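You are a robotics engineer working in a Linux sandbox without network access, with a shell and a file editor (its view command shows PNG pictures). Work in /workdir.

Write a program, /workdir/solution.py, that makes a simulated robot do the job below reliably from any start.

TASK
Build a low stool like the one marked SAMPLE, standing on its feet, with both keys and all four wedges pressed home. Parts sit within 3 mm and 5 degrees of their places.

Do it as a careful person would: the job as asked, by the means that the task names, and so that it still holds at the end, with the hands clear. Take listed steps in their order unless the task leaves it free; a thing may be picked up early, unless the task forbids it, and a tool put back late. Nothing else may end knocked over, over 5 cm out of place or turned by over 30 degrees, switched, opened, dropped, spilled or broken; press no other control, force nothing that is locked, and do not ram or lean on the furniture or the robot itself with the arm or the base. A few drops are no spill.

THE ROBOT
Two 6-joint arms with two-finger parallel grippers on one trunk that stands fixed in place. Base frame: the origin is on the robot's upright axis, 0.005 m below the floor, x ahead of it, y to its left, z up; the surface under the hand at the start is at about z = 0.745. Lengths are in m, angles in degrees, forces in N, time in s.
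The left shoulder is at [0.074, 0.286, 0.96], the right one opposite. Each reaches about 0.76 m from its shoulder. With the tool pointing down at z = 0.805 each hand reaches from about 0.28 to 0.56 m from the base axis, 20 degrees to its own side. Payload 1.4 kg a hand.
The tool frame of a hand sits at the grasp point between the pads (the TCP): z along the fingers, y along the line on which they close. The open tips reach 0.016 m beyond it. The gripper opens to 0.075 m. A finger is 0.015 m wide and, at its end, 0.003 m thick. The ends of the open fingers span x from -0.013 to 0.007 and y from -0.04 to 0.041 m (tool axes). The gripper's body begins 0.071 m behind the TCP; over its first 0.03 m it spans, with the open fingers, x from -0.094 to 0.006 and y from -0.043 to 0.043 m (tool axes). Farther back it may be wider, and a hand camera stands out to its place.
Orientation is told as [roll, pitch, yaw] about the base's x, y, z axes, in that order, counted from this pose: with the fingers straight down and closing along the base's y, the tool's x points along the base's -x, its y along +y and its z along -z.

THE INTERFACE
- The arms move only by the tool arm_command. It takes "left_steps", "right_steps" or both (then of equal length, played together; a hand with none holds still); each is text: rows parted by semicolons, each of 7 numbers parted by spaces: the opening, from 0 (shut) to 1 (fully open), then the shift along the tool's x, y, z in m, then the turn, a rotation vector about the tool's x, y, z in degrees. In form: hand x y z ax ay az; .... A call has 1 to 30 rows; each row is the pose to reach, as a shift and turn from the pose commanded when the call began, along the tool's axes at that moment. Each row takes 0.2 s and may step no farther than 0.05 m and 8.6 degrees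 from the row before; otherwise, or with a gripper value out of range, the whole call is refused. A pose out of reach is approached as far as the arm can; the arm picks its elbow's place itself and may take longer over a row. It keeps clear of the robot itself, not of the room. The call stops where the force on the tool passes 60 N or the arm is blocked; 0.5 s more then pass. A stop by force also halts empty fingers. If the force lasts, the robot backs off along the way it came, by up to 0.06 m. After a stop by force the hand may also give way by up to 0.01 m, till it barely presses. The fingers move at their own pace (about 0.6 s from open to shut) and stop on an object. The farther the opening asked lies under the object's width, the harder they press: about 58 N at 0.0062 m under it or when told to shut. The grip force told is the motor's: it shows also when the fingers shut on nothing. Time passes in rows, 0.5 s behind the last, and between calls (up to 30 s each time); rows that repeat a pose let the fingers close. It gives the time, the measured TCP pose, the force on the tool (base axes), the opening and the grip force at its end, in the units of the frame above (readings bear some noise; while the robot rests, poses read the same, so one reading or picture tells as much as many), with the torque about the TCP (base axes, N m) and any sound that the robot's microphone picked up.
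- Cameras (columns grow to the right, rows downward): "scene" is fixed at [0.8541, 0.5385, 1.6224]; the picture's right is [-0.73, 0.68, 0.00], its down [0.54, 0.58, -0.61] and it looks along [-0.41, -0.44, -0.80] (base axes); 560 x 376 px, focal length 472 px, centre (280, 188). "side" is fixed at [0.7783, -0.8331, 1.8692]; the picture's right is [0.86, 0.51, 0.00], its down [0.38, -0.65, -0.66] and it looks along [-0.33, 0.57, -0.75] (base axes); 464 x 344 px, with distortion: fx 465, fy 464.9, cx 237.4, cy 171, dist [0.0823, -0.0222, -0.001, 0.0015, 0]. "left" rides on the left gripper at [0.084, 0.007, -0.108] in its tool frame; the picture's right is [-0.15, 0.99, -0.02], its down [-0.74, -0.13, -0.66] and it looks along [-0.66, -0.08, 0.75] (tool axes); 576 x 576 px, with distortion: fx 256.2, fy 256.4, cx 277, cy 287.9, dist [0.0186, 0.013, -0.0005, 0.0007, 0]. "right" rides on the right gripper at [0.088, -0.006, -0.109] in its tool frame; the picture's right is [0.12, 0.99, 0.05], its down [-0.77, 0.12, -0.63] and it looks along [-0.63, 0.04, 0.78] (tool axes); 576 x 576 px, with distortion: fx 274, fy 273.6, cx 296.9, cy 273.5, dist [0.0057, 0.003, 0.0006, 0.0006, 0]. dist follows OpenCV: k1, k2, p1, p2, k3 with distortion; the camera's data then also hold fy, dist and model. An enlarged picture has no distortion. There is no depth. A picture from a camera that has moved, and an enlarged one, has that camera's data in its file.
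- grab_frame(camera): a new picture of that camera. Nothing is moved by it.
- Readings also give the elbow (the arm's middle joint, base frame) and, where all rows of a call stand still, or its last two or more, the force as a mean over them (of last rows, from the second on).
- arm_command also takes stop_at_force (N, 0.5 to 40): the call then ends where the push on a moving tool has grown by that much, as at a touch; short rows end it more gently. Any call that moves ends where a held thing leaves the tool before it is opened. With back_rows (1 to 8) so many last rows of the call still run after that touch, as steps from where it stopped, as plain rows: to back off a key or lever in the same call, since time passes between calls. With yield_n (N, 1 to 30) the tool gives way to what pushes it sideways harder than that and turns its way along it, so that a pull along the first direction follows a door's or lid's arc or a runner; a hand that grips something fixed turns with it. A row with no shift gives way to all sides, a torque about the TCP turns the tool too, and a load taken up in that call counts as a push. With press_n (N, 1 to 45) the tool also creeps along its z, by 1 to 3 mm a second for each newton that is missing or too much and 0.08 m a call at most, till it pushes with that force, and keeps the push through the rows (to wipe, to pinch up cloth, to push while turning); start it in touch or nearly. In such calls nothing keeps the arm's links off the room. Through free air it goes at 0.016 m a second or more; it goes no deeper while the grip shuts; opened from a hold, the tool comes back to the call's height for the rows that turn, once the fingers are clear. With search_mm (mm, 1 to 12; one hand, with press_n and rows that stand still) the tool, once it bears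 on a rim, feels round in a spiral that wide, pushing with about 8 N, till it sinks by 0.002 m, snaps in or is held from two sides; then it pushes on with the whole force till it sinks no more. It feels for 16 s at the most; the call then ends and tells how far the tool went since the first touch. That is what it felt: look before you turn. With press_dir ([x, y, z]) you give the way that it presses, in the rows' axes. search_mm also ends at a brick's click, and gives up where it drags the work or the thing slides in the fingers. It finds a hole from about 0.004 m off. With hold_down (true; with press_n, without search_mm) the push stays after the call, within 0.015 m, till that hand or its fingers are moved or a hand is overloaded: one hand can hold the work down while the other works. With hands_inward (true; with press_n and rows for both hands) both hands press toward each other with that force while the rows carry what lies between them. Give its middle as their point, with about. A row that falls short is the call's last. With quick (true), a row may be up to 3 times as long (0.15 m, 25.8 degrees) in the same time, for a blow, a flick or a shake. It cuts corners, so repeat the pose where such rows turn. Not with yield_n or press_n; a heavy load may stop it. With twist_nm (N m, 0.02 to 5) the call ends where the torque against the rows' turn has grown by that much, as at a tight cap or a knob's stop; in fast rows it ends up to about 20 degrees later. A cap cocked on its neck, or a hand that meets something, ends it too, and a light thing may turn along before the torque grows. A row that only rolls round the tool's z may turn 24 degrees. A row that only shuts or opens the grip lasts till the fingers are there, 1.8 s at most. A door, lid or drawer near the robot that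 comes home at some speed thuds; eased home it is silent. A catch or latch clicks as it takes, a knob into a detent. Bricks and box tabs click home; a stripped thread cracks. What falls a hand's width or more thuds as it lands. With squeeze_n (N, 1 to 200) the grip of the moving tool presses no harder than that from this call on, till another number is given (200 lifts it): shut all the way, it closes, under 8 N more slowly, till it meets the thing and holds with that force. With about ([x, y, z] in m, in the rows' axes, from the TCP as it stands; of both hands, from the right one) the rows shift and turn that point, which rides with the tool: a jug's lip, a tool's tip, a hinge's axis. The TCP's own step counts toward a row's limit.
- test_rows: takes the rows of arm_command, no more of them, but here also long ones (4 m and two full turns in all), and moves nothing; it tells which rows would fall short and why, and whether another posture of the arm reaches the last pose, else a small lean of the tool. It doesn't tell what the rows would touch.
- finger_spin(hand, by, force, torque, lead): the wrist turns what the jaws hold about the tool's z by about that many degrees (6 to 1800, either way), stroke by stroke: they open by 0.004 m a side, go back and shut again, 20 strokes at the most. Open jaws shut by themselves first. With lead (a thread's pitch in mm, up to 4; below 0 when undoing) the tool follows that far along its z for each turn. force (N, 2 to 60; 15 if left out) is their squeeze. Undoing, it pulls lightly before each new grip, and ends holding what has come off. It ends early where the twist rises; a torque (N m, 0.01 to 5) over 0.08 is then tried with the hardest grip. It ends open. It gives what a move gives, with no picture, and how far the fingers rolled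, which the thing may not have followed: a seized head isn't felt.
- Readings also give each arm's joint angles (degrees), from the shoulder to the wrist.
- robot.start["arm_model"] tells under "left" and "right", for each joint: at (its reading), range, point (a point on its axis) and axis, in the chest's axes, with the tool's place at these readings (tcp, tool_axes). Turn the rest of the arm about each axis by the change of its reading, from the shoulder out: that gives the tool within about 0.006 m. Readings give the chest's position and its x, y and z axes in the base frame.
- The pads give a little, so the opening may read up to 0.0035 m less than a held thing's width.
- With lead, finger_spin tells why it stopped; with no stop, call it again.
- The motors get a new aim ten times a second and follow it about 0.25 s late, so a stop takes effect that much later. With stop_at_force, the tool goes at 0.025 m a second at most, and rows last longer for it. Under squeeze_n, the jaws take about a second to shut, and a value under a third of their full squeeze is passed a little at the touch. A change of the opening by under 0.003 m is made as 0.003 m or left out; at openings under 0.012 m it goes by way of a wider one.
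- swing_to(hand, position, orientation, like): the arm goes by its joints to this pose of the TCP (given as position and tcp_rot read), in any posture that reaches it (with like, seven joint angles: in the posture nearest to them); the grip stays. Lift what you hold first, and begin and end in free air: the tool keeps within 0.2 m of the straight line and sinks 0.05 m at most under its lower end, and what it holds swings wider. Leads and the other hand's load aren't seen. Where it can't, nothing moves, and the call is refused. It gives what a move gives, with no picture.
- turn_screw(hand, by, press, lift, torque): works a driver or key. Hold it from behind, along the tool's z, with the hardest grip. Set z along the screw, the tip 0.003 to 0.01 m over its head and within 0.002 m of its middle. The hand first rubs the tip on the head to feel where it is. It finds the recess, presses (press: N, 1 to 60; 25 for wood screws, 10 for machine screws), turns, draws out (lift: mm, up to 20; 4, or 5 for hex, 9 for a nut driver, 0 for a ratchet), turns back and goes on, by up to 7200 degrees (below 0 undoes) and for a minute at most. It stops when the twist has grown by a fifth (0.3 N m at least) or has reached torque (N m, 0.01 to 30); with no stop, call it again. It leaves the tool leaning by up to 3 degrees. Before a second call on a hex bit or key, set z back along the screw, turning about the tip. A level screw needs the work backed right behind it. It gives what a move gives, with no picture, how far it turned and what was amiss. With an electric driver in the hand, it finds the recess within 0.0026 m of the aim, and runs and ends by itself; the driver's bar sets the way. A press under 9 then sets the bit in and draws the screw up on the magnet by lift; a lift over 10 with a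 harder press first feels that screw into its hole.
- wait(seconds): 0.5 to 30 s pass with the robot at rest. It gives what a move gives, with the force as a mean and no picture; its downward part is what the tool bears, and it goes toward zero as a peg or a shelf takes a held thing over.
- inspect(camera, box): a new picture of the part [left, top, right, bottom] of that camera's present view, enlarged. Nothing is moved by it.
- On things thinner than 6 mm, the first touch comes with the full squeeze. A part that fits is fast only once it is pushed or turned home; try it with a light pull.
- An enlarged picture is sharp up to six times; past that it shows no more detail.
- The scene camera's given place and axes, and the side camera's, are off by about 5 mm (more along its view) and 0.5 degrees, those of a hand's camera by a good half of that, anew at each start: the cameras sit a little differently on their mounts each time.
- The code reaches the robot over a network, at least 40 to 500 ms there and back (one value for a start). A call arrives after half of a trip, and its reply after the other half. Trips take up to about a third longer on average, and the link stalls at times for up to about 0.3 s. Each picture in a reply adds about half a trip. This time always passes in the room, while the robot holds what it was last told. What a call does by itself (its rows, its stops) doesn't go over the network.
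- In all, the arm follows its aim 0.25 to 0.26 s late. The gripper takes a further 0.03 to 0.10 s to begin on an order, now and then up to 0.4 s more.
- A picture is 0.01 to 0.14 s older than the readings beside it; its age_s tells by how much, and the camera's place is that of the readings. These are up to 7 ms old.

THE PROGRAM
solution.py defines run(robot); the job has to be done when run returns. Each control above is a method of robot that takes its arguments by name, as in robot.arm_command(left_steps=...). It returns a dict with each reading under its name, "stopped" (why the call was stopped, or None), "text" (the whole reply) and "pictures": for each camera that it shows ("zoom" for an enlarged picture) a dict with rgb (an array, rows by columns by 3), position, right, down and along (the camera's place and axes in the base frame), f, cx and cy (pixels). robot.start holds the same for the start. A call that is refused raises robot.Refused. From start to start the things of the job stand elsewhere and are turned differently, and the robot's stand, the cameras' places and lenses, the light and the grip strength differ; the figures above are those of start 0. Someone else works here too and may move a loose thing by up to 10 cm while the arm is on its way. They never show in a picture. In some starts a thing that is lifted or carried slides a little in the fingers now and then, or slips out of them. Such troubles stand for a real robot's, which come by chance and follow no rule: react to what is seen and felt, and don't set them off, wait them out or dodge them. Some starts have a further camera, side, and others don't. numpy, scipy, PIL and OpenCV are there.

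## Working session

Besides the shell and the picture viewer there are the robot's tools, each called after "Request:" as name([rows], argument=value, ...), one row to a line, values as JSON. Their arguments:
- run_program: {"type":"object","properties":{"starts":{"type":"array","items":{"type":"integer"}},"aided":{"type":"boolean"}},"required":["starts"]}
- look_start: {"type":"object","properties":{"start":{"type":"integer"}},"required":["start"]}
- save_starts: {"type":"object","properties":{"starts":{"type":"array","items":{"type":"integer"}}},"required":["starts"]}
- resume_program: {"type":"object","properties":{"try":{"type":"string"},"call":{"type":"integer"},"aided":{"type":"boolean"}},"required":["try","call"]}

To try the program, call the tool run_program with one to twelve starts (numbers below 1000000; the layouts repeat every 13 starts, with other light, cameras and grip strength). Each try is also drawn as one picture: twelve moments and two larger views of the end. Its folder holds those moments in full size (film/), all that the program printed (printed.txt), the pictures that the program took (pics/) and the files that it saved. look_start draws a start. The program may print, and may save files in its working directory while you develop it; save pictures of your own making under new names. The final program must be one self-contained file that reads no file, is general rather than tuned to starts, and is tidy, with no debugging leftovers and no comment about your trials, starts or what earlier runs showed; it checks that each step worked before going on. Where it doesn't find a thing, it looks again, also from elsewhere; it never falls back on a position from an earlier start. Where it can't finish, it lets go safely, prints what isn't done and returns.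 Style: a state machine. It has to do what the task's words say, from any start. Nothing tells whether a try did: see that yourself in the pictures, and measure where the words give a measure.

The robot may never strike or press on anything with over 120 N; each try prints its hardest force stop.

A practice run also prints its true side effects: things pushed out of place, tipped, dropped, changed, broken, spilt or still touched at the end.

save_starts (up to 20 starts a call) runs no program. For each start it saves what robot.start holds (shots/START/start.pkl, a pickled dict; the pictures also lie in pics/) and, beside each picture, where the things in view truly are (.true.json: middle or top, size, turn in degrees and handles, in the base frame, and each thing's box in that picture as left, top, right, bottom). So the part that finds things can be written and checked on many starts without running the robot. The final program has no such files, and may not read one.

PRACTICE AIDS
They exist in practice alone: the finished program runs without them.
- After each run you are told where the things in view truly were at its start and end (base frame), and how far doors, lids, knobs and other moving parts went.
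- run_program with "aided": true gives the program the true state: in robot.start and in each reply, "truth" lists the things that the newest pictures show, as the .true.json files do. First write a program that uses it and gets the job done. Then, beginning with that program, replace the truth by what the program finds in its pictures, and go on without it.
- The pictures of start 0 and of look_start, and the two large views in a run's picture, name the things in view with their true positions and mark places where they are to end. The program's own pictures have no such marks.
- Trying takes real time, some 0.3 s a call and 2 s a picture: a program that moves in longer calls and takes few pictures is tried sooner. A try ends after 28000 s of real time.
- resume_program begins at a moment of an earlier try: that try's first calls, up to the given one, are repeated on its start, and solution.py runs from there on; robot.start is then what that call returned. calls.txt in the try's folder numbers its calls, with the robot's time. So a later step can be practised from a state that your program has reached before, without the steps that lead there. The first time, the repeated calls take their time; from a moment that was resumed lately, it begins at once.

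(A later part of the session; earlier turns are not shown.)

```bash
cd /workdir && cat src/d_vision.py
```

```text
# ----------------------------------------------------------------------------
# Pictures and the scene estimate
# ----------------------------------------------------------------------------


def camera_pose(data):
    u, _, vt = np.linalg.svd(np.column_stack([data["right"], data["down"], data["along"]]))
    return pose(data["position"], u @ vt)


def lookup(image, points):
    """Bilinear values of an image at an array of (column, row) points."""
    grid = points.reshape(len(points), -1, 2).astype(np.float32)
    values = [cv2.remap(image, part, None, cv2.INTER_LINEAR, borderMode=cv2.BORDER_REPLICATE)
              for part in np.array_split(grid, len(grid) // 30000 + 1)]
    return np.concatenate(values).reshape(points.shape[:-1] + image.shape[2:])


class View:
    """A picture without distortion, tied to the node of its camera."""

    def __init__(self, data, camera):
        self.camera = camera
        self.focal = np.array([data["f"], data.get("fy", data["f"])], float)
        self.centre = np.array([data["cx"], data["cy"]], float) - 0.5
        rgb = np.ascontiguousarray(data["rgb"])
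        shown = np.full(rgb.shape[:2], 255, np.uint8)
        if data.get("dist") is not None:
            K = np.array([[self.focal[0], 0, self.centre[0]], [0, self.focal[1], self.centre[1]], [0, 0, 1]])
            rgb, shown = (cv2.undistort(image, K, np.asarray(data["dist"], float)) for image in (rgb, shown))
        self.border = cv2.distanceTransform(np.pad(shown[1:-1, 1:-1] // 255, 1), cv2.DIST_C, 3)
        self.rgb = rgb
        self.size = np.array(rgb.shape[1::-1])
        red, green, blue = np.moveaxis(rgb.astype(np.float32), 2, 0)
        self.colour = np.dstack([(red + green + blue) / 3, 1.5 * (red - green), 0.7 * (green - blue)])
        # High on wood and low on the bench, whatever the exposure and the colour cast.
        self.wood = 3.0 * np.log((red + 25) / (green + 25)) + 0.6 * np.log(red + 25)
        self._slopes = {}

    def project(self, points):
        """Pixels of points given in the camera's own axes."""
        return self.centre + self.focal * points[..., :2] / np.maximum(points[..., 2:], 1e-3)

    def rays(self, pixels):
        return np.concatenate([(pixels - self.centre) / self.focal, np.ones(pixels.shape[:-1] + (1,))], -1)

    def inside(self, pixels, margin=0.0):
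        column, row = np.moveaxis(np.clip(pixels, 0, self.size - 1).astype(int), -1, 0)
        return self.border[row, column] > margin

    def slopes(self, blur):
        """Steps of woodiness and of brightness along columns and rows, at a blur in pixels."""
        if blur not in self._slopes:
            layers = cv2.GaussianBlur(np.dstack([self.wood, np.log(self.colour[..., 0] + 25)]), (0, 0), blur)
            steps = [cv2.Sobel(layers, cv2.CV_32F, dx, 1 - dx, ksize=3) * (2.5 * blur / 8) for dx in (1, 0)]
            self._slopes[blur] = np.dstack(steps)
        return self._slopes[blur]


class Node:
    """A frame in the scene, posed against its parent; with a shape, it is a thing whose place is known."""

    def __init__(self, kind, parent, T, shape=None, stuff=None):
        self.kind, self.parent, self.T, self.shape, self.stuff = kind, parent, T, shape, stuff
        self.slot, self.basis = None, np.eye(6)

    @property
    def tracked(self):
        return self.shape is not None and self.stuff != "robot"

    def world(self):
        return self.T if self.parent is None else self.parent.world() @ self.T

    def chain(self):
        return [self] + ([] if self.parent is None else self.parent.chain())


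class Marks:
    """Points on the visible edges of things in one view, as arrays of equal length."""

    def __init__(self, **arrays):
        self.__dict__.update(arrays)

    def __len__(self):
        return len(self.pixel)

    def __getitem__(self, which):
        return Marks(**{name: values[which] for name, values in self.__dict__.items()})


class Scene:
    """The poses of things, hands and cameras and the parts' scale, with their joint covariance."""

    def __init__(self, scale, scale_spread):
        self.nodes = []
        self.scale = scale
        self.values = np.zeros(1)
        self.cov = np.array([[scale_spread ** 2]])

    # -- bookkeeping ---------------------------------------------------------

    def reserve(self, spreads):
        """Add plain unknowns to the estimate and return their slots."""
        start = len(self.cov)
        self.cov = np.pad(self.cov, (0, len(spreads)))
        self.cov[start:, start:] = np.diag(np.square(spreads))
        self.values = np.pad(self.values, (0, len(spreads)))
        return np.arange(start, len(self.cov))

    def tie(self, slots, others, matrix):
        """Expect some unknowns to follow others linearly."""
        mixing = np.eye(len(self.cov))
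        mixing[np.ix_(slots, others)] = matrix
        self.cov = mixing @ self.cov @ mixing.T

    @staticmethod
    def spread(millimetres, degrees):
        return np.r_[np.broadcast_to(millimetres, 3) / 1000, np.radians(np.broadcast_to(degrees, 3))]

    def add(self, node, millimetres=None, degrees=None):
        if millimetres is not None:
            node.slot = self.reserve(self.spread(millimetres, degrees))
        self.nodes.append(node)
        return node

    def loosen(self, node, millimetres, degrees, axes=None):
        """Allow that a node has moved along and about its own axes, or those of some pose."""
        R = np.eye(3) if axes is None else node.world()[:3, :3].T @ axes[:3, :3]
        root = np.kron(np.eye(2), R) * self.spread(millimetres, degrees)
        self.cov[np.ix_(node.slot, node.slot)] += root @ root.T

    def reset(self, node, parent, T, millimetres, degrees, axes=None):
        """Forget what was known of a node and pose it afresh."""
        node.parent, node.T = parent, T
        self.cov[node.slot, :] = self.cov[:, node.slot] = 0
        self.loosen(node, millimetres, degrees, axes)

    def family(self, root):
        return [node for node in self.nodes if root in node.chain()]

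    def size_of(self, node):
        return 1.0 if node.stuff == "robot" else self.scale

    def solid(self, node, T=None):
        return Solid(node.shape, self.size_of(node), node.world() if T is None else T)

    def snapshot(self):
        return [node.T for node in self.nodes], self.scale, self.values

    def restore(self, base, step=None):
        poses, self.scale, self.values = base
        if step is not None:
            self.scale, self.values = self.scale + step[0], self.values + step
        for node, T in zip(self.nodes, poses):
            if step is not None and node.slot is not None:
                twist = node.basis @ step[node.slot]
                T = T @ pose(twist[:3], turned(twist[3:]))
            node.T = T

    def motion(self, node, points):
        """How points fixed to a node move in the world with each unknown."""
        result = np.zeros((len(points), 3, len(self.cov)))
        for link in node.chain():
            if link.slot is not None:
                T = link.world()
                swept = np.cross(T[:3, :3].T, (points - T[:3, 3])[:, None]).transpose(0, 2, 1)
                result[:, :, link.slot] = T[:3, :3] @ link.basis[:3] + swept @ link.basis[3:]
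        return result

    def doubt(self, node, other, point=None):
        """The standard deviation, in metres, of a point of one node as seen from another."""
        points = np.array([node.world()[:3, 3] if point is None else point])
        J = (self.motion(node, points) - self.motion(other, points))[0]
        return math.sqrt(max(np.linalg.eigvalsh(J @ self.cov @ J.T)[-1], 0.0))

    # -- what a view should show ---------------------------------------------

    def cast(self, view, pixels):
        """Depth, index of the thing (-1 for none) and surface normal behind each pixel."""
        camera = view.camera.world()
        rays = view.rays(pixels) @ camera[:3, :3].T
        lengths = np.linalg.norm(rays, axis=1)
        depth, owner = np.full(len(rays), np.inf), np.full(len(rays), -1)
        normal = np.tile(Z, (len(rays), 1))
        for index, node in enumerate(self.nodes):
            if node.shape is None:
                continue
            T, size = node.world(), self.size_of(node)
            offset = apply(T, node.shape.middle * size) - camera[:3, 3]
            reach = offset @ offset - (node.shape.radius * size) ** 2
            near = np.flatnonzero((rays @ offset / lengths > math.sqrt(max(reach, 0))) | (reach < 0))
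            if len(near):
                t, n = node.shape.cast(apply(inv(T), camera[:3, 3]) / size, rays[near] @ T[:3, :3] / size)
                first = t < depth[near]
                hit = near[first]
                depth[hit], owner[hit], normal[hit] = t[first], index, n[first] @ T[:3, :3].T
        return depth, owner, normal

    def marks(self, view, spacing=6.0):
        """Sample the edges that the view should show, with their response to the unknowns."""
        camera = view.camera.world()
        back = inv(camera)
        owner, edge, where, points, heading = [], [], [], [], []
        for index, node in enumerate(self.nodes):
            if not node.tracked:
                continue
            ends = apply(back @ node.world(), node.shape.edges * self.size_of(node))
            pixels = view.project(ends)
            lengths = np.linalg.norm(pixels[:, 1] - pixels[:, 0], axis=1)
            shown = np.all((pixels.max(1) > 0) & (pixels.min(1) < view.size), axis=1) & (ends[..., 2].max(1) > 0.03)
            counts = np.where(shown & (lengths > 3), np.clip(lengths / spacing, 1, 150), 0).astype(int)
            which = np.repeat(np.arange(len(ends)), counts)
            t = (np.arange(len(which)) - np.repeat(np.cumsum(counts) - counts, counts) + 0.5) / counts[which]
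            owner.append(np.full(len(which), index))
            edge.append(which)
            where.append(t)
            heading.append(ends[which, 1] - ends[which, 0])
            points.append(ends[which, 0] + t[:, None] * heading[-1])
        m = Marks(owner=np.concatenate(owner), edge=np.concatenate(edge), where=np.concatenate(where),
                  point=np.vstack(points), heading=np.vstack(heading), pixel=view.project(np.vstack(points)))
        m = m[view.inside(m.pixel, 5) & (m.point[:, 2] > 0.03)]
        m = m[self.cast(view, m.pixel)[0] > m.point[:, 2] - 0.0006]
        m.tangent = view.project(m.point + 1e-3 * m.heading) - m.pixel
        m.tangent /= np.linalg.norm(m.tangent, axis=1, keepdims=True)
        m.normal = m.tangent[:, ::-1] * (-1, 1)
        m = self._classify(view, m)
        world = apply(camera, m.point)
        lens = np.zeros((len(m), 2, 3))
        lens[:, 0, 0], lens[:, 1, 1] = view.focal[:, None] / m.point[:, 2]
        lens[:, :, 2] = -(m.pixel - view.centre) / m.point[:, 2:]
        moved = -self.motion(view.camera, world)
        for index in np.unique(m.owner):
            node, own = self.nodes[index], m.owner == index
            moved[own] += self.motion(node, world[own])
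            moved[own, :, 0] = (world[own] - node.world()[:3, 3]) / self.scale
        m.flow = lens @ camera[:3, :3].T @ moved
        m.across = np.einsum("ni,nij->nj", m.normal, m.flow)
        return m

    def _classify(self, view, m):
        """Keep the marks that part two unlike surfaces; say which side is wood or lit."""
        offsets = np.array([-2.5, -0.4, 0.4, 2.5])[:, None, None]
        depth, owner, normal = self.cast(view, (m.pixel + offsets * m.normal).reshape(-1, 2))
        depth, owner, normal = depth.reshape(4, -1), owner.reshape(4, -1), normal.reshape(4, -1, 3)
        stuff = np.array([node.stuff for node in self.nodes] + ["bench"], object)[owner]
        alike = (owner[:-1] == owner[1:]) & (np.sum(normal[:-1] * normal[1:], axis=2) > 0.9)
        steady = alike | ((owner[:-1] == owner[1:]) & (stuff[1:] == "robot"))
        jump = np.abs(np.minimum(depth[1], 9) - np.minimum(depth[2], 9)) > 0.004
        m.wood = (stuff[2] == "wood") * 1.0 - (stuff[1] == "wood")
        lit = normal[2, :, 2] - normal[1, :, 2]
        m.lit = np.where((stuff[1] == stuff[2]) & ~jump & (np.abs(lit) > 0.5), np.sign(lit), 0.0)
        m.clean = steady[0] & steady[2]
        masked = (stuff == "robot") & (depth < m.point[:, 2])
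        return m[(~alike[1] | jump) & ~masked.any(0)]

    # -- coarse search -------------------------------------------------------

    @staticmethod
    def _scores(view, m, shifts, blur):
        """How well each set of shifted marks lies on steps of the picture."""
        pixels = m.pixel + shifts
        slopes = lookup(view.slopes(blur), pixels)
        across = slopes[..., :2] * m.normal[:, :1] + slopes[..., 2:] * m.normal[:, 1:]
        along = slopes[..., :2] * m.tangent[:, :1] + slopes[..., 2:] * m.tangent[:, 1:]
        outline = across[..., 0] * m.wood
        outline = (outline - 0.5 * np.abs(along[..., 0])) / (np.abs(outline) + np.abs(along[..., 0]) + 0.35)
        crease = np.abs(across[..., 1]) * np.where(across[..., 1] * m.lit < 0, 0.4, 1.0)
        crease = 0.6 * (crease - 0.7 * np.abs(along[..., 1])) / (crease + np.abs(along[..., 1]) + 0.15)
        return np.sum(np.where(m.wood != 0, outline, crease) * view.inside(pixels), axis=1)

    def search(self, view, m, cov):
        """The step of the unknowns, within their covariance, that lays the marks best on the picture."""
        m = m[np.unique(np.linspace(0, len(m) - 1, 260).astype(int))]
        variances, axes = np.linalg.eigh(cov)
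        root = axes * np.sqrt(np.maximum(variances, 0))
        _, gains, modes = np.linalg.svd(m.across @ root / math.sqrt(len(m)), full_matrices=False)
        count = min(6, int(np.sum(gains > 0.5)))
        if count == 0 or gains[0] < 0.9:
            return np.zeros(len(cov))
        gains, basis = gains[:count], root @ modes[:count].T
        flow = (m.flow @ basis).reshape(-1, count).T.astype(np.float32)

        def rate(guesses, blur):
            shifts = (guesses.astype(np.float32) @ flow).reshape(len(guesses), -1, 2)
            return self._scores(view, m, shifts, blur) / len(m) - 0.003 * np.sum(guesses ** 2, axis=1)

        blur = 1.5
        while np.prod(2 * np.round(2.8 * gains / (1.3 * blur)) + 1) > 3000:
            blur *= 2
        reaches = np.round(2.8 * gains / (1.3 * blur)).astype(int)
        grid = np.array(list(itertools.product(*[range(-r, r + 1) for r in reaches])), float)
        order = np.argsort(-rate(grid * 1.3 * blur / gains, blur))
        seeds = []
        for cell in grid[order[:60]]:
            if len(seeds) < 4 and all(np.abs(cell - other).max() > 1 for other in seeds):
                seeds.append(cell)
        guesses = np.array(seeds + [np.zeros(count)]) * 1.3 * blur / gains
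        moves = np.vstack([np.zeros(count), np.eye(count), -np.eye(count)]) / gains
        while True:
            for stride in (0.8, 0.8, 0.8, 0.4, 0.4, 0.4):
                tried = guesses[:, None] + moves * stride * blur
                rates = rate(tried.reshape(-1, count), blur).reshape(len(guesses), -1)
                gain = np.maximum(rates - rates[:, :1], 0)
                merged = guesses + (gain / np.maximum(gain.max(1, keepdims=True), 1e-9)) @ moves * stride * blur
                tried = np.concatenate([tried, merged[:, None]], axis=1)
                rates = np.column_stack([rates, rate(merged, blur)])
                guesses = tried[np.arange(len(guesses)), rates.argmax(1)]
            if blur <= 1.5:
                return basis @ guesses[rates.max(1).argmax()]
            blur /= 2

    # -- fine fit ------------------------------------------------------------

    @staticmethod
    def match(view, m, reach):
        """For each mark, the offset of the likeliest step across it, and how marked that step is."""
        steps = np.arange(-reach - 1.5, reach + 1.6, 0.5)
        line = m.pixel[:, None] + steps[:, None] * m.normal[:, None]
        colour = np.mean([lookup(view.colour, line + k * m.tangent[:, None]) for k in (-2, -1, 0, 1, 2)], axis=0)
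        change = colour[:, 4:] + colour[:, 3:-1] - colour[:, 1:-3] - colour[:, :-4]
        steps = steps[2:-2]
        size = np.linalg.norm(change, axis=2)
        contrast = size / (colour[:, 2:-2, 0] + 30)
        woody = lookup(view.wood, line[:, 4:]) - lookup(view.wood, line[:, :-4])
        sense = np.where(woody * m.wood[:, None] < 0, 0.15, 1.0) * np.where(change[..., 0] * m.lit[:, None] < 0, 0.4, 1.0)
        peak = np.pad((size[:, 1:-1] >= size[:, :-2]) & (size[:, 1:-1] > size[:, 2:]), ((0, 0), (1, 1)))
        strength = peak * sense * contrast ** 2 / (contrast ** 2 + 0.2 ** 2)
        best = np.clip((strength * np.exp(-0.5 * (steps / (0.5 * reach)) ** 2)).argmax(1), 1, len(steps) - 2)
        rows = np.arange(len(m))
        before, at, after = (size[rows, best + k] for k in (-1, 0, 1))
        fraction = np.clip(0.5 * (before - after) / np.minimum(before - 2 * at + after, -1e-6), -0.5, 0.5)
        return steps[best] + 0.5 * fraction, strength[rows, best]

    def _weights(self, view, m, strength):
        """The information of each mark; marks along one edge share their errors."""
        _, line, counts = np.unique(m.owner * 1000 + m.edge, return_inverse=True, return_counts=True)
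        variance = 0.3 ** 2 + (0.00012 * view.focal[0] / m.point[:, 2]) ** 2
        return strength * np.where(m.clean, 1.0, 0.25) / variance / np.maximum(counts[line] / 3, 1)

    def _solve(self, views, base, step, reaches, skip=()):
        """Iterate the fit from a step; return the new step and the information gained."""
        for reach in reaches:
            self.restore(base, step)
            rows = []
            for view in views:
                m = self.marks(view)
                m = m[~np.isin(m.owner, skip)]
                if len(m):
                    offset, strength = self.match(view, m, reach)
                    rows.append((m.across, offset, self._weights(view, m, strength)))
            if not rows:
                return step, np.zeros_like(self.cov)
            J, offset, weight = (np.concatenate(column) for column in zip(*rows))
            target = offset + J @ step
            for width in (0.5 * reach, 0.35 * reach, 0.25 * reach):
                robust = weight / (1 + ((target - J @ step) / max(width, 0.7)) ** 2) ** 2
                information = J.T @ (J * robust[:, None])
                step = self.cov @ np.linalg.solve(np.eye(len(step)) + information @ self.cov, J.T @ (robust * target))
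        return step, information

    def agreement(self, views):
        """For each thing in view: the share of its marks that lie on a step, and their number."""
        tally = {}
        for view in views:
            m = self.marks(view)
            if len(m):
                offset, strength = self.match(view, m, 3.0)
                slack = np.maximum(1.0, 0.0003 * view.focal[0] / m.point[:, 2])
                good = (np.abs(offset) < slack) & (strength > 0.2)
                weight = np.where(m.wood != 0, 1.0, 0.4) * np.where(m.clean, 1.0, 0.4)
                for index in np.unique(m.owner):
                    own = m.owner == index
                    tally[index] = tally.get(index, 0) + np.array([weight[own] @ good[own], weight[own].sum()])
        return {self.nodes[index]: (good / total, total) for index, (good, total) in tally.items()}

    def fit(self, views):
        """Update the estimate from pictures taken at one moment; return the agreement of each thing."""
        base, step, cov = self.snapshot(), np.zeros(len(self.cov)), self.cov.copy()
        for view in views:
            step, cov = self._lock_on(view, base, step, cov)
        step, information = self._solve(views, base, step, (5.0, 3.0))
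        self.restore(base, step)
        report = self.agreement(views)
        doubted = [self.nodes.index(node) for node, (share, _) in report.items() if share < 0.45]
        if doubted:
            step, information = self._solve(views, base, step, (3.0,), doubted)
            self.restore(base, step)
        self.cov = self._narrowed(self.cov, information)
        return report

    def measure(self, view, root):
        """Update the estimate from one thing alone that already lies on its picture."""
        base, skip = self.snapshot(), [index for index, node in enumerate(self.nodes) if root not in node.chain()]
        step, information = self._solve([view], base, np.zeros(len(self.cov)), (3.0,), skip)
        self.restore(base, step)
        self.cov = self._narrowed(self.cov, information)

    def _lock_on(self, view, base, step, cov):
        """Search for all things together, then for one after the other, each narrowing the next search."""
        self.restore(base, step)
        m = self.marks(view)
        if len(m) < 8:
            return step, cov
        own = [node.slot for node in view.camera.chain() if node.slot is not None]
        shared = np.concatenate(own)
        camera_only = cov[:, shared] @ np.linalg.pinv(cov[np.ix_(shared, shared)], hermitian=True) @ cov[shared]
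        jump = self.search(view, m, camera_only)
        if jump.any():
            step = step + jump
            cov = self._narrowed(cov, m.across.T @ m.across / (len(m) * 4.0 ** 2 / 6))
            self.restore(base, step)
            m = self.marks(view)
        start = step
        things, counts = np.unique(m.owner, return_counts=True)
        for index in things[np.argsort(-counts)]:
            part = m[m.owner == index]
            part.pixel = part.pixel + part.flow @ (step - start)
            if len(part) < 6:
                continue
            jump = self.search(view, part, cov)
            if jump.any():
                if self._scores(view, part, (part.flow @ jump)[None], 1.5)[0] > 0.2 * len(part):
                    step = step + jump
                    cov = self._narrowed(cov, part.across.T @ part.across / (len(part) * 1.5 ** 2 / 6))
        return step, cov

    @staticmethod
    def _narrowed(cov, information):
        cov = cov @ np.linalg.inv(np.eye(len(cov)) + information @ cov)
        return (cov + cov.T) / 2
```

```bash
cd /workdir && cat src/e_arm.py src/f_rig.py
```

```text
# ----------------------------------------------------------------------------
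# The arms. The left one is the mirror image of the right one.
# ----------------------------------------------------------------------------

JOINT_LIMITS = np.array([[-148, 173], [-88, 118], [2, 175], [-88, 88], [2, 178], [-118, 118]], float)
JOINT_AXES = (Z, Y, Y, Y, X, Y)
JOINT_PLACES = np.array([(0.06, -0.3, 0.96), (0.02, 0, 0), (0, 0, 0.264), (-0.06, 0, 0.245), (0, 0, 0.074), (0, 0, 0)])
FLANGE = pose((0.044, 0.1663, 0), np.array([[1, 0, 0], [0, 0, 1], [0, -1, 0]], float))
MIRROR = np.diag([1.0, -1.0, 1.0, 1.0])
FULL_OPENING = 0.075
# How far a joint trails its command through friction, and the link its motor through play (degrees).
FRICTION = np.array([0.08, 0.24, 0.08, 0.42, 0.52, 0.55])
BACKLASH = np.array([0.1, 0.06, 0.02, 0.06, 0.11, 0.09])
STIFFNESS = np.array([360.0, 360.0, 370.0, 21.0, 21.0, 21.0])
FLEX = 4000.0  # newtons per metre by which the links bend beyond what the motors read
# The links' masses (frame, kg, centre), and the degrees per newton metre by which their weight bends each joint.
MASSES = ((1, 1.47, (0, 0, 0.13)), (2, 0.98, (-0.05, 0, 0.12)), (3, 0.47, (-0.05, 0, 0.06)), (4, 0.4, (0, 0.036, 0)),
          (6, 0.75, (-0.044, 0, -0.11)))
SAG = {"left": np.array([0, 0.04, 0.025, 0.63, 1.8, 0]), "right": np.array([0, 0.04, 0.02, 0.45, 0.88, 0])}
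MOST_SKEW = 8.6  # degrees by which a shift of the whole workspace can set a joint off
# What is left unexplained of each joint's angle, with an empty and with a full hand (degrees).
WANDER = np.array([[0.11, 0.04, 0.05, 0.09, 0.07, 0.06], [0.11, 0.09, 0.1, 0.18, 0.15, 0.12]])


def joint_frames(hand, q):
    """The frames behind the six joints, then the tool's."""
    frames, T = [], np.eye(4)
    for place, (i, j), angle in zip(JOINT_PLACES, ((0, 1), (2, 0), (2, 0), (2, 0), (1, 2), (2, 0)), np.radians(q)):
        step = pose(place)
        step[i, i] = step[j, j] = math.cos(angle)
        step[j, i], step[i, j] = math.sin(angle), -math.sin(angle)
        T = T @ step
        frames.append(T)
    frames = np.array(frames + [T @ FLANGE])
    return MIRROR @ frames @ MIRROR if hand == "left" else frames


def forward(hand, q):
    return joint_frames(hand, q)[-1]


def joint_axes(hand, frames):
    axes = np.array(JOINT_AXES) * ((-1, 1, -1) if hand == "left" else 1)
    return np.einsum("nij,nj->ni", frames[:6, :3, :3], axes)


def jacobian(hand, frames, point):
    """Shift of a point on the tool (m) and turn of the tool (rad) per radian of each joint."""
    axes = joint_axes(hand, frames)
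    return np.hstack([np.cross(axes, point - frames[:6, :3, 3]), axes]).T


def sag(hand, frames):
    """The angles by which the arm's weight bends its joints beyond what they read."""
    moments = sum(mass * (apply(frames[link], centre) - frames[:6, :3, 3]) * (np.arange(6) <= link)[:, None]
                  for link, mass, centre in MASSES)
    return SAG[hand] * -9.81 * np.cross(joint_axes(hand, frames), moments)[:, 2]


def bounded(angles):
    return angles / np.maximum(np.abs(angles).max(-1, keepdims=True) / MOST_SKEW, 1)


def inverse(hand, T):
    """The elbow-up joint angles for a tool pose or a stack of them, whatever the limits; NaN beyond the arm's length."""
    if hand == "left":
        T = MIRROR @ T @ MIRROR
    x_axis, z_axis = T[..., :3, 0], T[..., :3, 2]
    wx, wy, wz = np.moveaxis(T[..., :3, 3] - 0.044 * x_axis - 0.1663 * z_axis - JOINT_PLACES[0], -1, 0)
    swing = np.arctan2(wy, wx)
    c, s = np.cos(swing), np.sin(swing)
    (xo, xs), (zo, zs) = ((c * v[..., 0] + s * v[..., 1], c * v[..., 1] - s * v[..., 0]) for v in (x_axis, z_axis))
    side = np.arccos(np.clip(zs, -1, 1))
    pitch = np.arctan2(zo, z_axis[..., 2]) % (2 * math.pi)
    c, s = np.cos(pitch), np.sin(pitch)
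    roll = np.arctan2(xs * np.sin(side) - (s * xo + c * x_axis[..., 2]) * zs, c * xo - s * x_axis[..., 2])
    out, up = np.hypot(wx, wy) - 0.02 - 0.074 * s, wz - 0.074 * c
    upper, fore = 0.264, math.hypot(0.06, 0.245)
    cosine = (out * out + up * up - upper * upper - fore * fore) / (2 * upper * fore)
    bend = np.arccos(np.where(np.abs(cosine) > 1, np.nan, cosine))
    shoulder = np.arctan2(out, up) - np.arctan2(fore * np.sin(bend), upper + fore * cosine)
    elbow = bend + math.atan2(0.06, 0.245)
    return np.degrees(np.stack([swing, shoulder, elbow, pitch - shoulder - elbow, side, roll], -1))


def leeway(q):
    """Degrees to the nearest joint limit, the stretched elbow and a folded wrist counting as limits."""
    limits = np.minimum(q - JOINT_LIMITS[:, 0], JOINT_LIMITS[:, 1] - q).min(-1)
    result = np.minimum(limits, np.minimum((q[..., 2] - 28) / 2, 68 - np.abs(q[..., 4] - 90)))
    return np.where(np.isnan(result), -99.0, result)


def tool_pose(p, yaw=0.0, tilt=0.0, roll=0.0):
    """Fingers down, turned by yaw, then leaning forward by tilt and sideways by roll."""
    return pose(p, rot(Z, yaw) @ rot(Y, -tilt) @ rot(X, roll) @ DOWN)


class Arm:
    """One arm: where it truly is, learnt from its camera, and commands that allow for its friction."""

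    def __init__(self, robot, scene, hand):
        self.scene, self.hand, self.side = scene, hand, 1 if hand == "left" else -1
        self.shoulder = JOINT_PLACES[0] * (1, -self.side, 1)
        self.errors = scene.reserve(np.radians([0.5, 0.35, 0.4, 2.5, 1.7, 2.5]))
        self.wander = scene.reserve(np.radians(WANDER[0]))
        self.skew = scene.reserve(scene.spread((2, 2, 1.5), (0.15, 0.35, 0.15)))
        scene.values[[self.skew[4], self.errors[1]]] = np.radians([-0.9, 0.35])
        # The joints may be off by degrees, yet in mid-reach the fingertips are off by millimetres only.
        usual = tool_pose((0.42, 0.3 * self.side, 0.85))
        scene.tie(self.skew[:3], self.errors, -jacobian(hand, joint_frames(hand, inverse(hand, usual)), usual[:3, 3])[:3])
        self.tool = scene.add(Node(hand + " tool", None, np.eye(4)))
        self.tool.slot = np.r_[self.errors, self.wander, self.skew]
        self.mount = inv(self.read_pose(robot.start)) @ camera_pose(robot.start["pictures"][hand])
        self.camera = scene.add(Node(hand, self.tool, self.mount), 3.0, 0.35)
        self.palm = scene.add(Node(hand + " palm", self.tool, np.eye(4), palm_shape(self.mount), "robot"))
        self.fingers = [scene.add(Node(hand + " finger", self.tool, np.eye(4), finger_shape(side), "robot"))
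                        for side in (1, -1)]
        self.links = [scene.add(Node(hand + " link", None, np.eye(4), shape, "robot")) for shape in link_shapes()]
        self.q = np.delete(np.array(robot.start[hand + "_joint angles"], float), 2)
        self.lean, self.lead = np.zeros(6), np.zeros(6)
        self.aim = self.q.copy()
        self.grip, self.width, self.force = 1.0, FULL_OPENING, np.zeros(3)
        self.load, self.gripped = None, 0.0
        self.sense(robot.start)

    def read_pose(self, reply):
        turn = Rotation.from_euler("xyz", reply[self.hand + "_tcp_rot"], degrees=True).as_matrix()
        return pose(reply[self.hand + "_position"], turn @ DOWN)

    def sense(self, reply):
        self.width = reply[self.hand + "_width"]
        self.force = np.array(reply.get(self.hand + "_mean force", reply[self.hand + "_ft_force"]), float)
        q = inverse(self.hand, self.read_pose(reply))
        listed = np.delete(np.array(reply[self.hand + "_joint angles"], float), 2)
        self.locate(q if np.abs(q - listed).max() < 0.5 else listed)

    def sense_picture(self, data):
        """A hand's picture carries a newer reading of that hand."""
        q = inverse(self.hand, camera_pose(data) @ inv(self.mount))
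        if np.abs(q - self.q).max() < 3:
            self.locate(q)

    def locate(self, q):
        """Pose the arm's nodes from read joint angles; what has moved is known less well."""
        scene = self.scene
        keep = np.exp(-np.abs(q - self.q) / 3.0 - 0.02)
        scene.values = scene.values.copy()
        scene.values[self.wander] *= keep
        scene.cov[self.wander, :] *= keep[:, None]
        scene.cov[:, self.wander] *= keep
        scene.cov[self.wander, self.wander] += (1 - keep ** 2) * np.radians(WANDER[int(self.load is not None)]) ** 2
        self.q = q
        frames = joint_frames(self.hand, self.joints())
        T = self.tool.T = frames[-1]
        local = np.kron(np.eye(2), T[:3, :3].T) @ jacobian(self.hand, frames, T[:3, 3])
        nudged = self.skewing(joint_frames(self.hand, q), 1e-5 * np.eye(7, 6))
        self.tool.basis = np.hstack([local, local, local @ np.radians(nudged[:6] - nudged[6]).T / 1e-5])
        for link, frame in zip(self.links, frames[1:4]):
            link.T = frame
        gap = self.width if self.load is None else self.gripped
        for finger, side in zip(self.fingers, (1, -1)):
            finger.T = pose((0, side * gap / 2, 0))

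    def skewing(self, frames, nudges=0.0):
        """The angles by which the joints are off through the shift and turn of the whole workspace."""
        point, twist = frames[-1, :3, 3], np.eye(6)
        twist[:3, 3:] = np.cross(np.eye(3), point - self.shoulder).T
        effect = np.linalg.lstsq(jacobian(self.hand, frames, point), twist, rcond=None)[0]
        return bounded(np.degrees((self.scene.values[self.skew] + nudges) @ effect.T))

    def error(self, q):
        """True joint angles less read ones, at some read ones."""
        values, frames = self.scene.values, joint_frames(self.hand, q)
        steady = np.degrees(values[self.errors] + values[self.wander]) - BACKLASH * self.lean
        return steady + sag(self.hand, frames) + self.skewing(frames)

    def joints(self):
        return self.q + self.error(self.q)

    def reading(self, true):
        """What the motors would read at some true joint angles."""
        q = true
        for _ in range(12):
            miss = true - q - self.error(q)
            q = q + 0.85 * miss
            if np.abs(miss).max() < 0.01:
                break
        return q

    def leeway(self, T):
        """Roughly how many degrees the motors stay within their limits at a tool pose or a stack of them."""
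        shift, turn = 0.1 * self.scene.values[self.skew].reshape(2, 3)
        true = inverse(self.hand, T)
        nudged = inverse(self.hand, pose(self.shoulder + shift, turned(turn)) @ pose(-self.shoulder) @ T)
        read = true - bounded(10 * (nudged - true)) - np.degrees(self.scene.values[self.errors])
        return np.fmin(leeway(read), (true[..., 2] - 22) / 2)

    def strain(self, T):
        """A cost for tool poses that grows toward the arm's limits and is infinite close to them."""
        room = self.leeway(T)
        return np.where(room > 2.5, 30 / np.maximum(room + 1, 1) ** 1.5, np.inf)

    def trim(self, gain=1.0):
        """At rest in free air: correct the reckoned command by the reading."""
        self.aim = self.aim + gain * (self.q + FRICTION * self.lean - self.aim)

    def yielding(self, force, point):
        """The angles by which the command must lead the joints for a point of the tool to push with a force."""
        return np.degrees(jacobian(self.hand, joint_frames(self.hand, self.joints()), point)[:3].T @ force / STIFFNESS)

    def hand_bodies(self, tools, opening):
        """The hand's solids at a stack of tool poses, each with the extra room that it should get."""
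        for finger, side in zip(self.fingers, (1, -1)):
            yield Solid(finger.shape, 1.0, tools @ pose((0, side * opening / 2, 0))), 0.0
        yield Solid(self.palm.shape, 1.0, tools), 0.003

    def bodies(self, path, opening, carried=()):
        """The same for the whole arm and its load along a path of joint angles."""
        frames = np.array([joint_frames(self.hand, q) for q in path])
        yield from self.hand_bodies(frames[:, -1], opening)
        for shape, size, T in carried:
            yield Solid(shape, size, frames[:, -1] @ T), 0.0
        for index, link in enumerate(self.links):
            yield Solid(link.shape, 1.0, frames[:, index + 1]), 0.008

    def solids(self, q, opening):
        return [Solid(shape, size, T[0]) for (shape, size, T), _ in self.bodies([q], opening)]

    def rows(self, path, leads=()):
        """Rows that take the true joints along a path, the command leading them by some angles."""
        last, at = self.aim, self.joints()
        rows = []
        for q, self.lead in itertools.zip_longest(path, leads, fillvalue=np.zeros(6)):
            self.lean = np.clip(self.lean + (q - at) / (0.25 * FRICTION), -1, 1)
            at = q
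            aim = self.reading(q) + FRICTION * self.lean + self.lead
            aim = np.clip(aim, JOINT_LIMITS[:, 0] + 0.3, JOINT_LIMITS[:, 1] - 0.3)
            rows += [(step, self.lean) for step in self._steps(last, aim)]
            last = aim
        return rows

    def _steps(self, start, goal):
        """Joint angles from start to goal, close enough together for a row each."""
        for count in itertools.count(int(np.abs(goal - start).max() / 9.0) + 1):
            steps = np.linspace(start, goal, count + 1)
            tools = [forward(self.hand, q) for q in steps]
            if all(distance(A, B) < 0.045 and angle_between(A, B) < 7.8 for A, B in zip(tools, tools[1:])):
                return steps[1:]

    def text(self, rows):
        origin = inv(forward(self.hand, self.aim))
        steps = [origin @ forward(self.hand, aim) for aim, _ in rows]
        return "; ".join(" ".join("%.6f" % v for v in (self.grip, *T[:3, 3], *np.degrees(rotvec(T)))) for T in steps)


# ----------------------------------------------------------------------------
# The robot as a whole: looking, and moving without touching what it shouldn't
# ----------------------------------------------------------------------------


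TOUCH = 10.0  # an upward force beyond what the joints' friction makes up


class Setback(Exception):
    """A step didn't go as planned; the job takes stock and tries again."""


def straight(arm, A, B, step):
    """Joint angles along the straight way from one tool pose to another, or None if it leaves the reach."""
    count = int(max(distance(A, B), angle_between(A, B) * 0.004) / step) + 1
    poses = np.array([blend(A, B, t) for t in np.arange(1, count + 1) / count])
    return inverse(arm.hand, poses) if arm.leeway(poses).min() > -3 else None


def between(start, goal, step=0.015):
    """Evenly spaced joint angles from start to goal."""
    span = np.abs(goal - start) @ np.radians([0.55, 0.5, 0.4, 0.3, 0.25, 0.15])
    return np.linspace(start, goal, int(span / step) + 2)[1:]


def displaced(arm, q, shift):
    """Joint angles that shift the tool, leaning it outward if its reach calls for that."""
    frames = joint_frames(arm.hand, q)
    axis = np.cross(unit((frames[-1, :3, 3] - frames[0, :3, 3]) * (1, 1, 0)), Z)
    for tilt in (0, 15, 30, 45):
        moved = pose(frames[-1, :3, 3] + shift, rot(axis, tilt) @ frames[-1, :3, :3])
        if arm.leeway(moved) > 2:
            return inverse(arm.hand, moved)
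    return q


class Rig:
    def __init__(self, robot):
        self.robot = robot
        self.scene = Scene(0.96, 0.03)
        self.bench = self.scene.add(Node("bench", None, pose((0, 0, 0.74))), (0.001, 0.001, 10), 0.001)
        self.arms = {hand: Arm(robot, self.scene, hand) for hand in HANDS}
        self.cameras = {hand: arm.camera for hand, arm in self.arms.items()}
        for name, data in robot.start["pictures"].items():
            if name not in HANDS:
                self.cameras[name] = self.scene.add(Node(name, None, camera_pose(data)), (5, 5, 8), 0.5)
        self.fixed_cameras = [name for name in self.cameras if name not in HANDS]
        self.trunk = Solid(trunk_shape(), 1.0, np.eye(4))
        self.random = np.random.default_rng(1)
        self.heard = ""

    # -- looking -------------------------------------------------------------

    def picture(self, name, point=None, span=0.1):
        """A view from a camera; with a point, enlarged to show a span around it."""
        if point is None:
            data = self.robot.grab_frame(camera=name)["pictures"][name]
        else:
            lens = self.robot.start["pictures"][name]
            size = np.array(lens["rgb"].shape[1::-1])
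            x, y, depth = apply(inv(self.cameras[name].world()), point)
            depth = max(depth, 0.03)
            half = size / 2 * np.clip(span * lens["f"] / depth / size.min(), 1 / 6, 0.95)
            middle = np.clip((lens["cx"] + lens["f"] * x / depth, lens["cy"] + lens["f"] * y / depth), half, size - half)
            corners = [int(v) for v in (*(middle - half), *(middle + half))]
            data = self.robot.inspect(camera=name, box=corners)["pictures"]["zoom"]
        if name in self.arms:
            self.arms[name].sense_picture(data)
        return View(data, self.cameras[name])

    def sees(self, name, point, span):
        """Whether a camera has a view of what lies round a point, with no arm in the way."""
        view = View(self.robot.start["pictures"][name], self.cameras[name])
        around = point + span / 5 * np.vstack([np.eye(3), -np.eye(3)])
        local = apply(inv(view.camera.world()), around)
        pixels = view.project(local)
        return np.sum(view.inside(pixels, 5) & (local[:, 2] > 0.03) & (self.scene.cast(view, pixels)[0] > local[:, 2] - span / 2)) >= 2

    def fit(self, views, suspects=(), loosen=None):
        """Fit the scene to some views; a suspect is taken to have moved only if that clearly suits them better."""
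        scene = self.scene
        before, prior = scene.snapshot(), scene.cov.copy()
        report = scene.fit(views)
        for node in suspects:
            share, weight = report.get(node, (1, 0))
            if share < 0.93:
                after, cov = scene.snapshot(), scene.cov
                scene.restore(before)
                scene.cov = prior.copy()
                loosen(node)
                wider = scene.cov.copy()
                other = scene.fit(views)
                if DEBUG: DEBUG.moved(self,node,report,other,after)
                if other.get(node, (0, 0))[0] > share + 0.04 + 1.5 / weight:
                    report, prior = other, wider
                else:
                    scene.restore(after)
                    scene.cov = cov
        for arm in self.arms.values():
            arm.locate(arm.q)
        return report

    # -- room ----------------------------------------------------------------

    def floor(self):
        return self.bench.T[2, 3]

    def things(self, without=()):
        """The solids of all things that no hand carries, but for some."""
        away = set(without) | {arm.tool for arm in self.arms.values()}
        return [self.scene.solid(node) for node in self.scene.nodes
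                if node.shape is not None and node.stuff != "robot" and away.isdisjoint(node.chain())]

    def carried(self, arm):
        """The solids that ride with a hand, in its tool's axes."""
        return [self.scene.solid(node, inv(arm.tool.T) @ node.world()) for node in self.scene.nodes
                if node.tracked and arm.tool in node.chain()]

    def partner(self, arm):
        """The solids of the other arm and of what it carries."""
        other = self.arms["left" if arm.hand == "right" else "right"]
        loads = [Solid(shape, size, other.tool.T @ T) for shape, size, T in self.carried(other)]
        return other.solids(other.joints(), other.width) + loads

    def room(self, arm, path, opening, obstacles, carried=(), limit=0.02):
        """The gap between an arm and the obstacles, the bench and the trunk at each of some joint angles."""
        result = np.full(len(path), limit)
        for body, extra in arm.bodies(path, opening, carried):
            others = obstacles if body.shape is arm.links[0].shape else obstacles + [self.trunk]
            gaps = np.minimum(clearances(body, others, limit + extra), heights(body) - self.floor())
            result = np.minimum(result, gaps - extra)
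        return result

    def route(self, arm, goal):
        """Joint angles that lead an arm freely to a goal, or None."""
        hand, start = arm.hand, arm.joints()
        obstacles, carried = self.things() + self.partner(arm), self.carried(arm)
        opening = arm.gripped if arm.load else max(arm.width, arm.grip * FULL_OPENING)
        ends = [forward(hand, q) for q in (start, goal)]
        at_ends = self.room(arm, [start, goal], opening, obstacles, carried, 0.03)

        def is_free(a, b, margin):
            path = between(a, b)
            for part in (path[2::5], path):
                tools = [forward(hand, q) for q in part]
                need = np.min([[gap - 0.002 + 0.15 * distance(T, end) for T in tools] for gap, end in zip(at_ends, ends)], axis=0)
                if len(part) and np.any(self.room(arm, part, opening, obstacles, carried, margin) < np.minimum(need, margin) - 1e-6):
                    return False
            return True

        for margin in (0.025, 0.012):
            for level in min(T[2, 3] for T in ends) + np.array([0, 0.04, 0.08, 0.12, 0.17, 0.22, 0.28]):
                stops = [displaced(arm, q, (level - T[2, 3]) * Z) for q, T in zip((start, goal), ends) if level > T[2, 3]]
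                legs = sorted(itertools.pairwise([start, *stops, goal]), key=lambda leg: -np.abs(leg[1] - leg[0]).sum())
                if all(is_free(a, b, margin) for a, b in legs):
                    return stops + [goal]
            shifts = self.random.normal((0, 0, 0.07), (0.06, 0.06, 0.05), (24, 3))
            exits = [[far for far in (displaced(arm, q, shift) for shift in shifts) if is_free(q, far, margin)] or [q]
                     for q in (start, goal)]
            for attempt in range(50):
                first, last = (self.random.choice(options) for options in exits)
                middle = (first + last) / 2 + (attempt > 20) * self.random.normal((0, -20, 5, 0, 0, 0), (15, 15, 20, 20, 10, 30))
                if leeway(middle) > 8 and is_free(first, middle, margin) and is_free(middle, last, margin):
                    return [first, middle, last, goal]
        return None

    # -- moving --------------------------------------------------------------

    def sense(self, reply):
        self.heard += str(reply.get("heard", ""))
        for arm in self.arms.values():
            arm.sense(reply)

    def play(self, plans, hold=0, **options):
        """Send each arm's rows, then hold the last ones; a stop on the way is a setback."""
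        count = max(map(len, plans.values())) + hold
        for first in range(0, count, 30):
            span = range(first, min(first + 30, count))
            parts = {arm: [rows[min(i, len(rows) - 1)] for i in span] for arm, rows in plans.items()}
            reply = self.robot.arm_command(**{arm.hand + "_steps": arm.text(rows) for arm, rows in parts.items()}, **options)
            self.sense(reply)
            for arm, rows in parts.items():
                arm.aim, arm.lean = (arm.q, 0 * arm.lean) if reply["stopped"] else rows[-1]
            if reply["stopped"]:
                raise Setback(reply["stopped"])

    def travel(self, arm, T):
        """Take a tool through free air to a pose."""
        goal = inverse(arm.hand, T)
        stops = self.route(arm, goal) if arm.leeway(T) > -1 else None
        if stops is None:
            raise Setback("no free way for the %s arm" % arm.hand)
        self.play({arm: arm.rows([q for stop in stops for q in (stop, stop)])}, 2)
        arm.trim(0.8)

    def line(self, arm, poses, step, leads=()):
        """Rows that take a tool straight through some poses."""
        legs = [straight(arm, A, B, step) for A, B in zip([arm.tool.T, *poses], poses)]
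        if any(leg is None for leg in legs):
            raise Setback("a pose is beyond the %s arm's reach" % arm.hand)
        leads = itertools.pairwise([arm.lead, *(leads or np.zeros((len(legs), 6)))])
        return arm.rows(np.vstack(legs), np.vstack([np.linspace(*pair, len(leg) + 1)[1:] for pair, leg in zip(leads, legs)]))

    def glide(self, arm, *poses, step=0.012, leads=()):
        self.play({arm: self.line(arm, poses, step, leads)}, 2)

    def glide_both(self, goals, step):
        """Move both tools straight to their poses, each with a lead, arriving together."""
        plans = {arm: self.line(arm, [T], step, [lead]) for arm, (T, lead) in goals.items()}
        count = max(map(len, plans.values()))
        self.play({arm: [rows[i * len(rows) // count] for i in range(count)] for arm, rows in plans.items()}, 2)

    def settle(self, arm, T, tolerance, points=None, tries=4):
        """In free air, repeat a move till the tool, or what it brings to some points, is within a tolerance."""
        points = np.atleast_2d(T[:3, 3] if points is None else points)
        for attempt in range(tries):
            if arm.force[2] > TOUCH:
                raise Setback("the %s hand bears on something" % arm.hand)
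            arm.trim(1 / (attempt + 1.6))
            miss = np.linalg.norm(apply(arm.tool.T @ inv(T), points) - points, axis=1).max()
            if miss < tolerance and angle_between(arm.tool.T, T) < 0.8:
                return
            self.glide(arm, T)

    def sink(self, arm, point, level, limit):
        """Bear down step by step, not sideways, to a height of the tool or up to a force; return the height reached."""
        start, idle, force = arm.tool.T, arm.force[2], 0.0
        for _ in range(20):
            reached = arm.tool.T[2, 3] + force / FLEX
            if force > limit or reached < level + 0.0005:
                break
            depth = start[2, 3] - arm.tool.T[2, 3] + np.clip(0.6 * (reached - level), 0.001, 0.005)
            self.glide(arm, lifted(start, -depth), step=0.002, leads=[arm.yielding(-force * Z, point)])
            force = max(arm.force[2] - idle, 0.0)
            if DEBUG: print('      sink left %.1f force %s'%(1000*(arm.tool.T[2, 3]+force/FLEX-level),arm.force),'side',(arm.tool.T-start)[:2,3]*1000)
        return reached

    def press(self, arm, point, forces):
        """Push straight down with one force after the other till something snaps home; tell whether it did."""
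        start, self.heard = arm.tool.T, ""
        for force in forces:
            self.glide(arm, lifted(start, arm.tool.T[2, 3] - start[2, 3]), step=0.002, leads=[arm.yielding(-force * Z, point)])
            if DEBUG: print('      press %d force %s'%(force,arm.force),'moved',(arm.tool.T-start)[:3,3]*1000)
            if "snap" in self.heard or arm.force[2] > max(forces):
                break
        return "snap" in self.heard

    def relax(self, arm):
        """Take the load off a tool without moving it."""
        for rebound in (0.35, 0.0):
            goal = arm.q + rebound * (arm.q - arm.aim)
            self.play({arm: [(aim, 0 * arm.lean) for aim in np.linspace(arm.aim, goal, 5)[1:]]}, 2)
        arm.lead = np.zeros(6)

    def set_grip(self, arm, opening, hold=3):
        arm.grip = min(1.0, opening / FULL_OPENING)
        self.play({arm: [(arm.aim, arm.lean)]}, hold)
```

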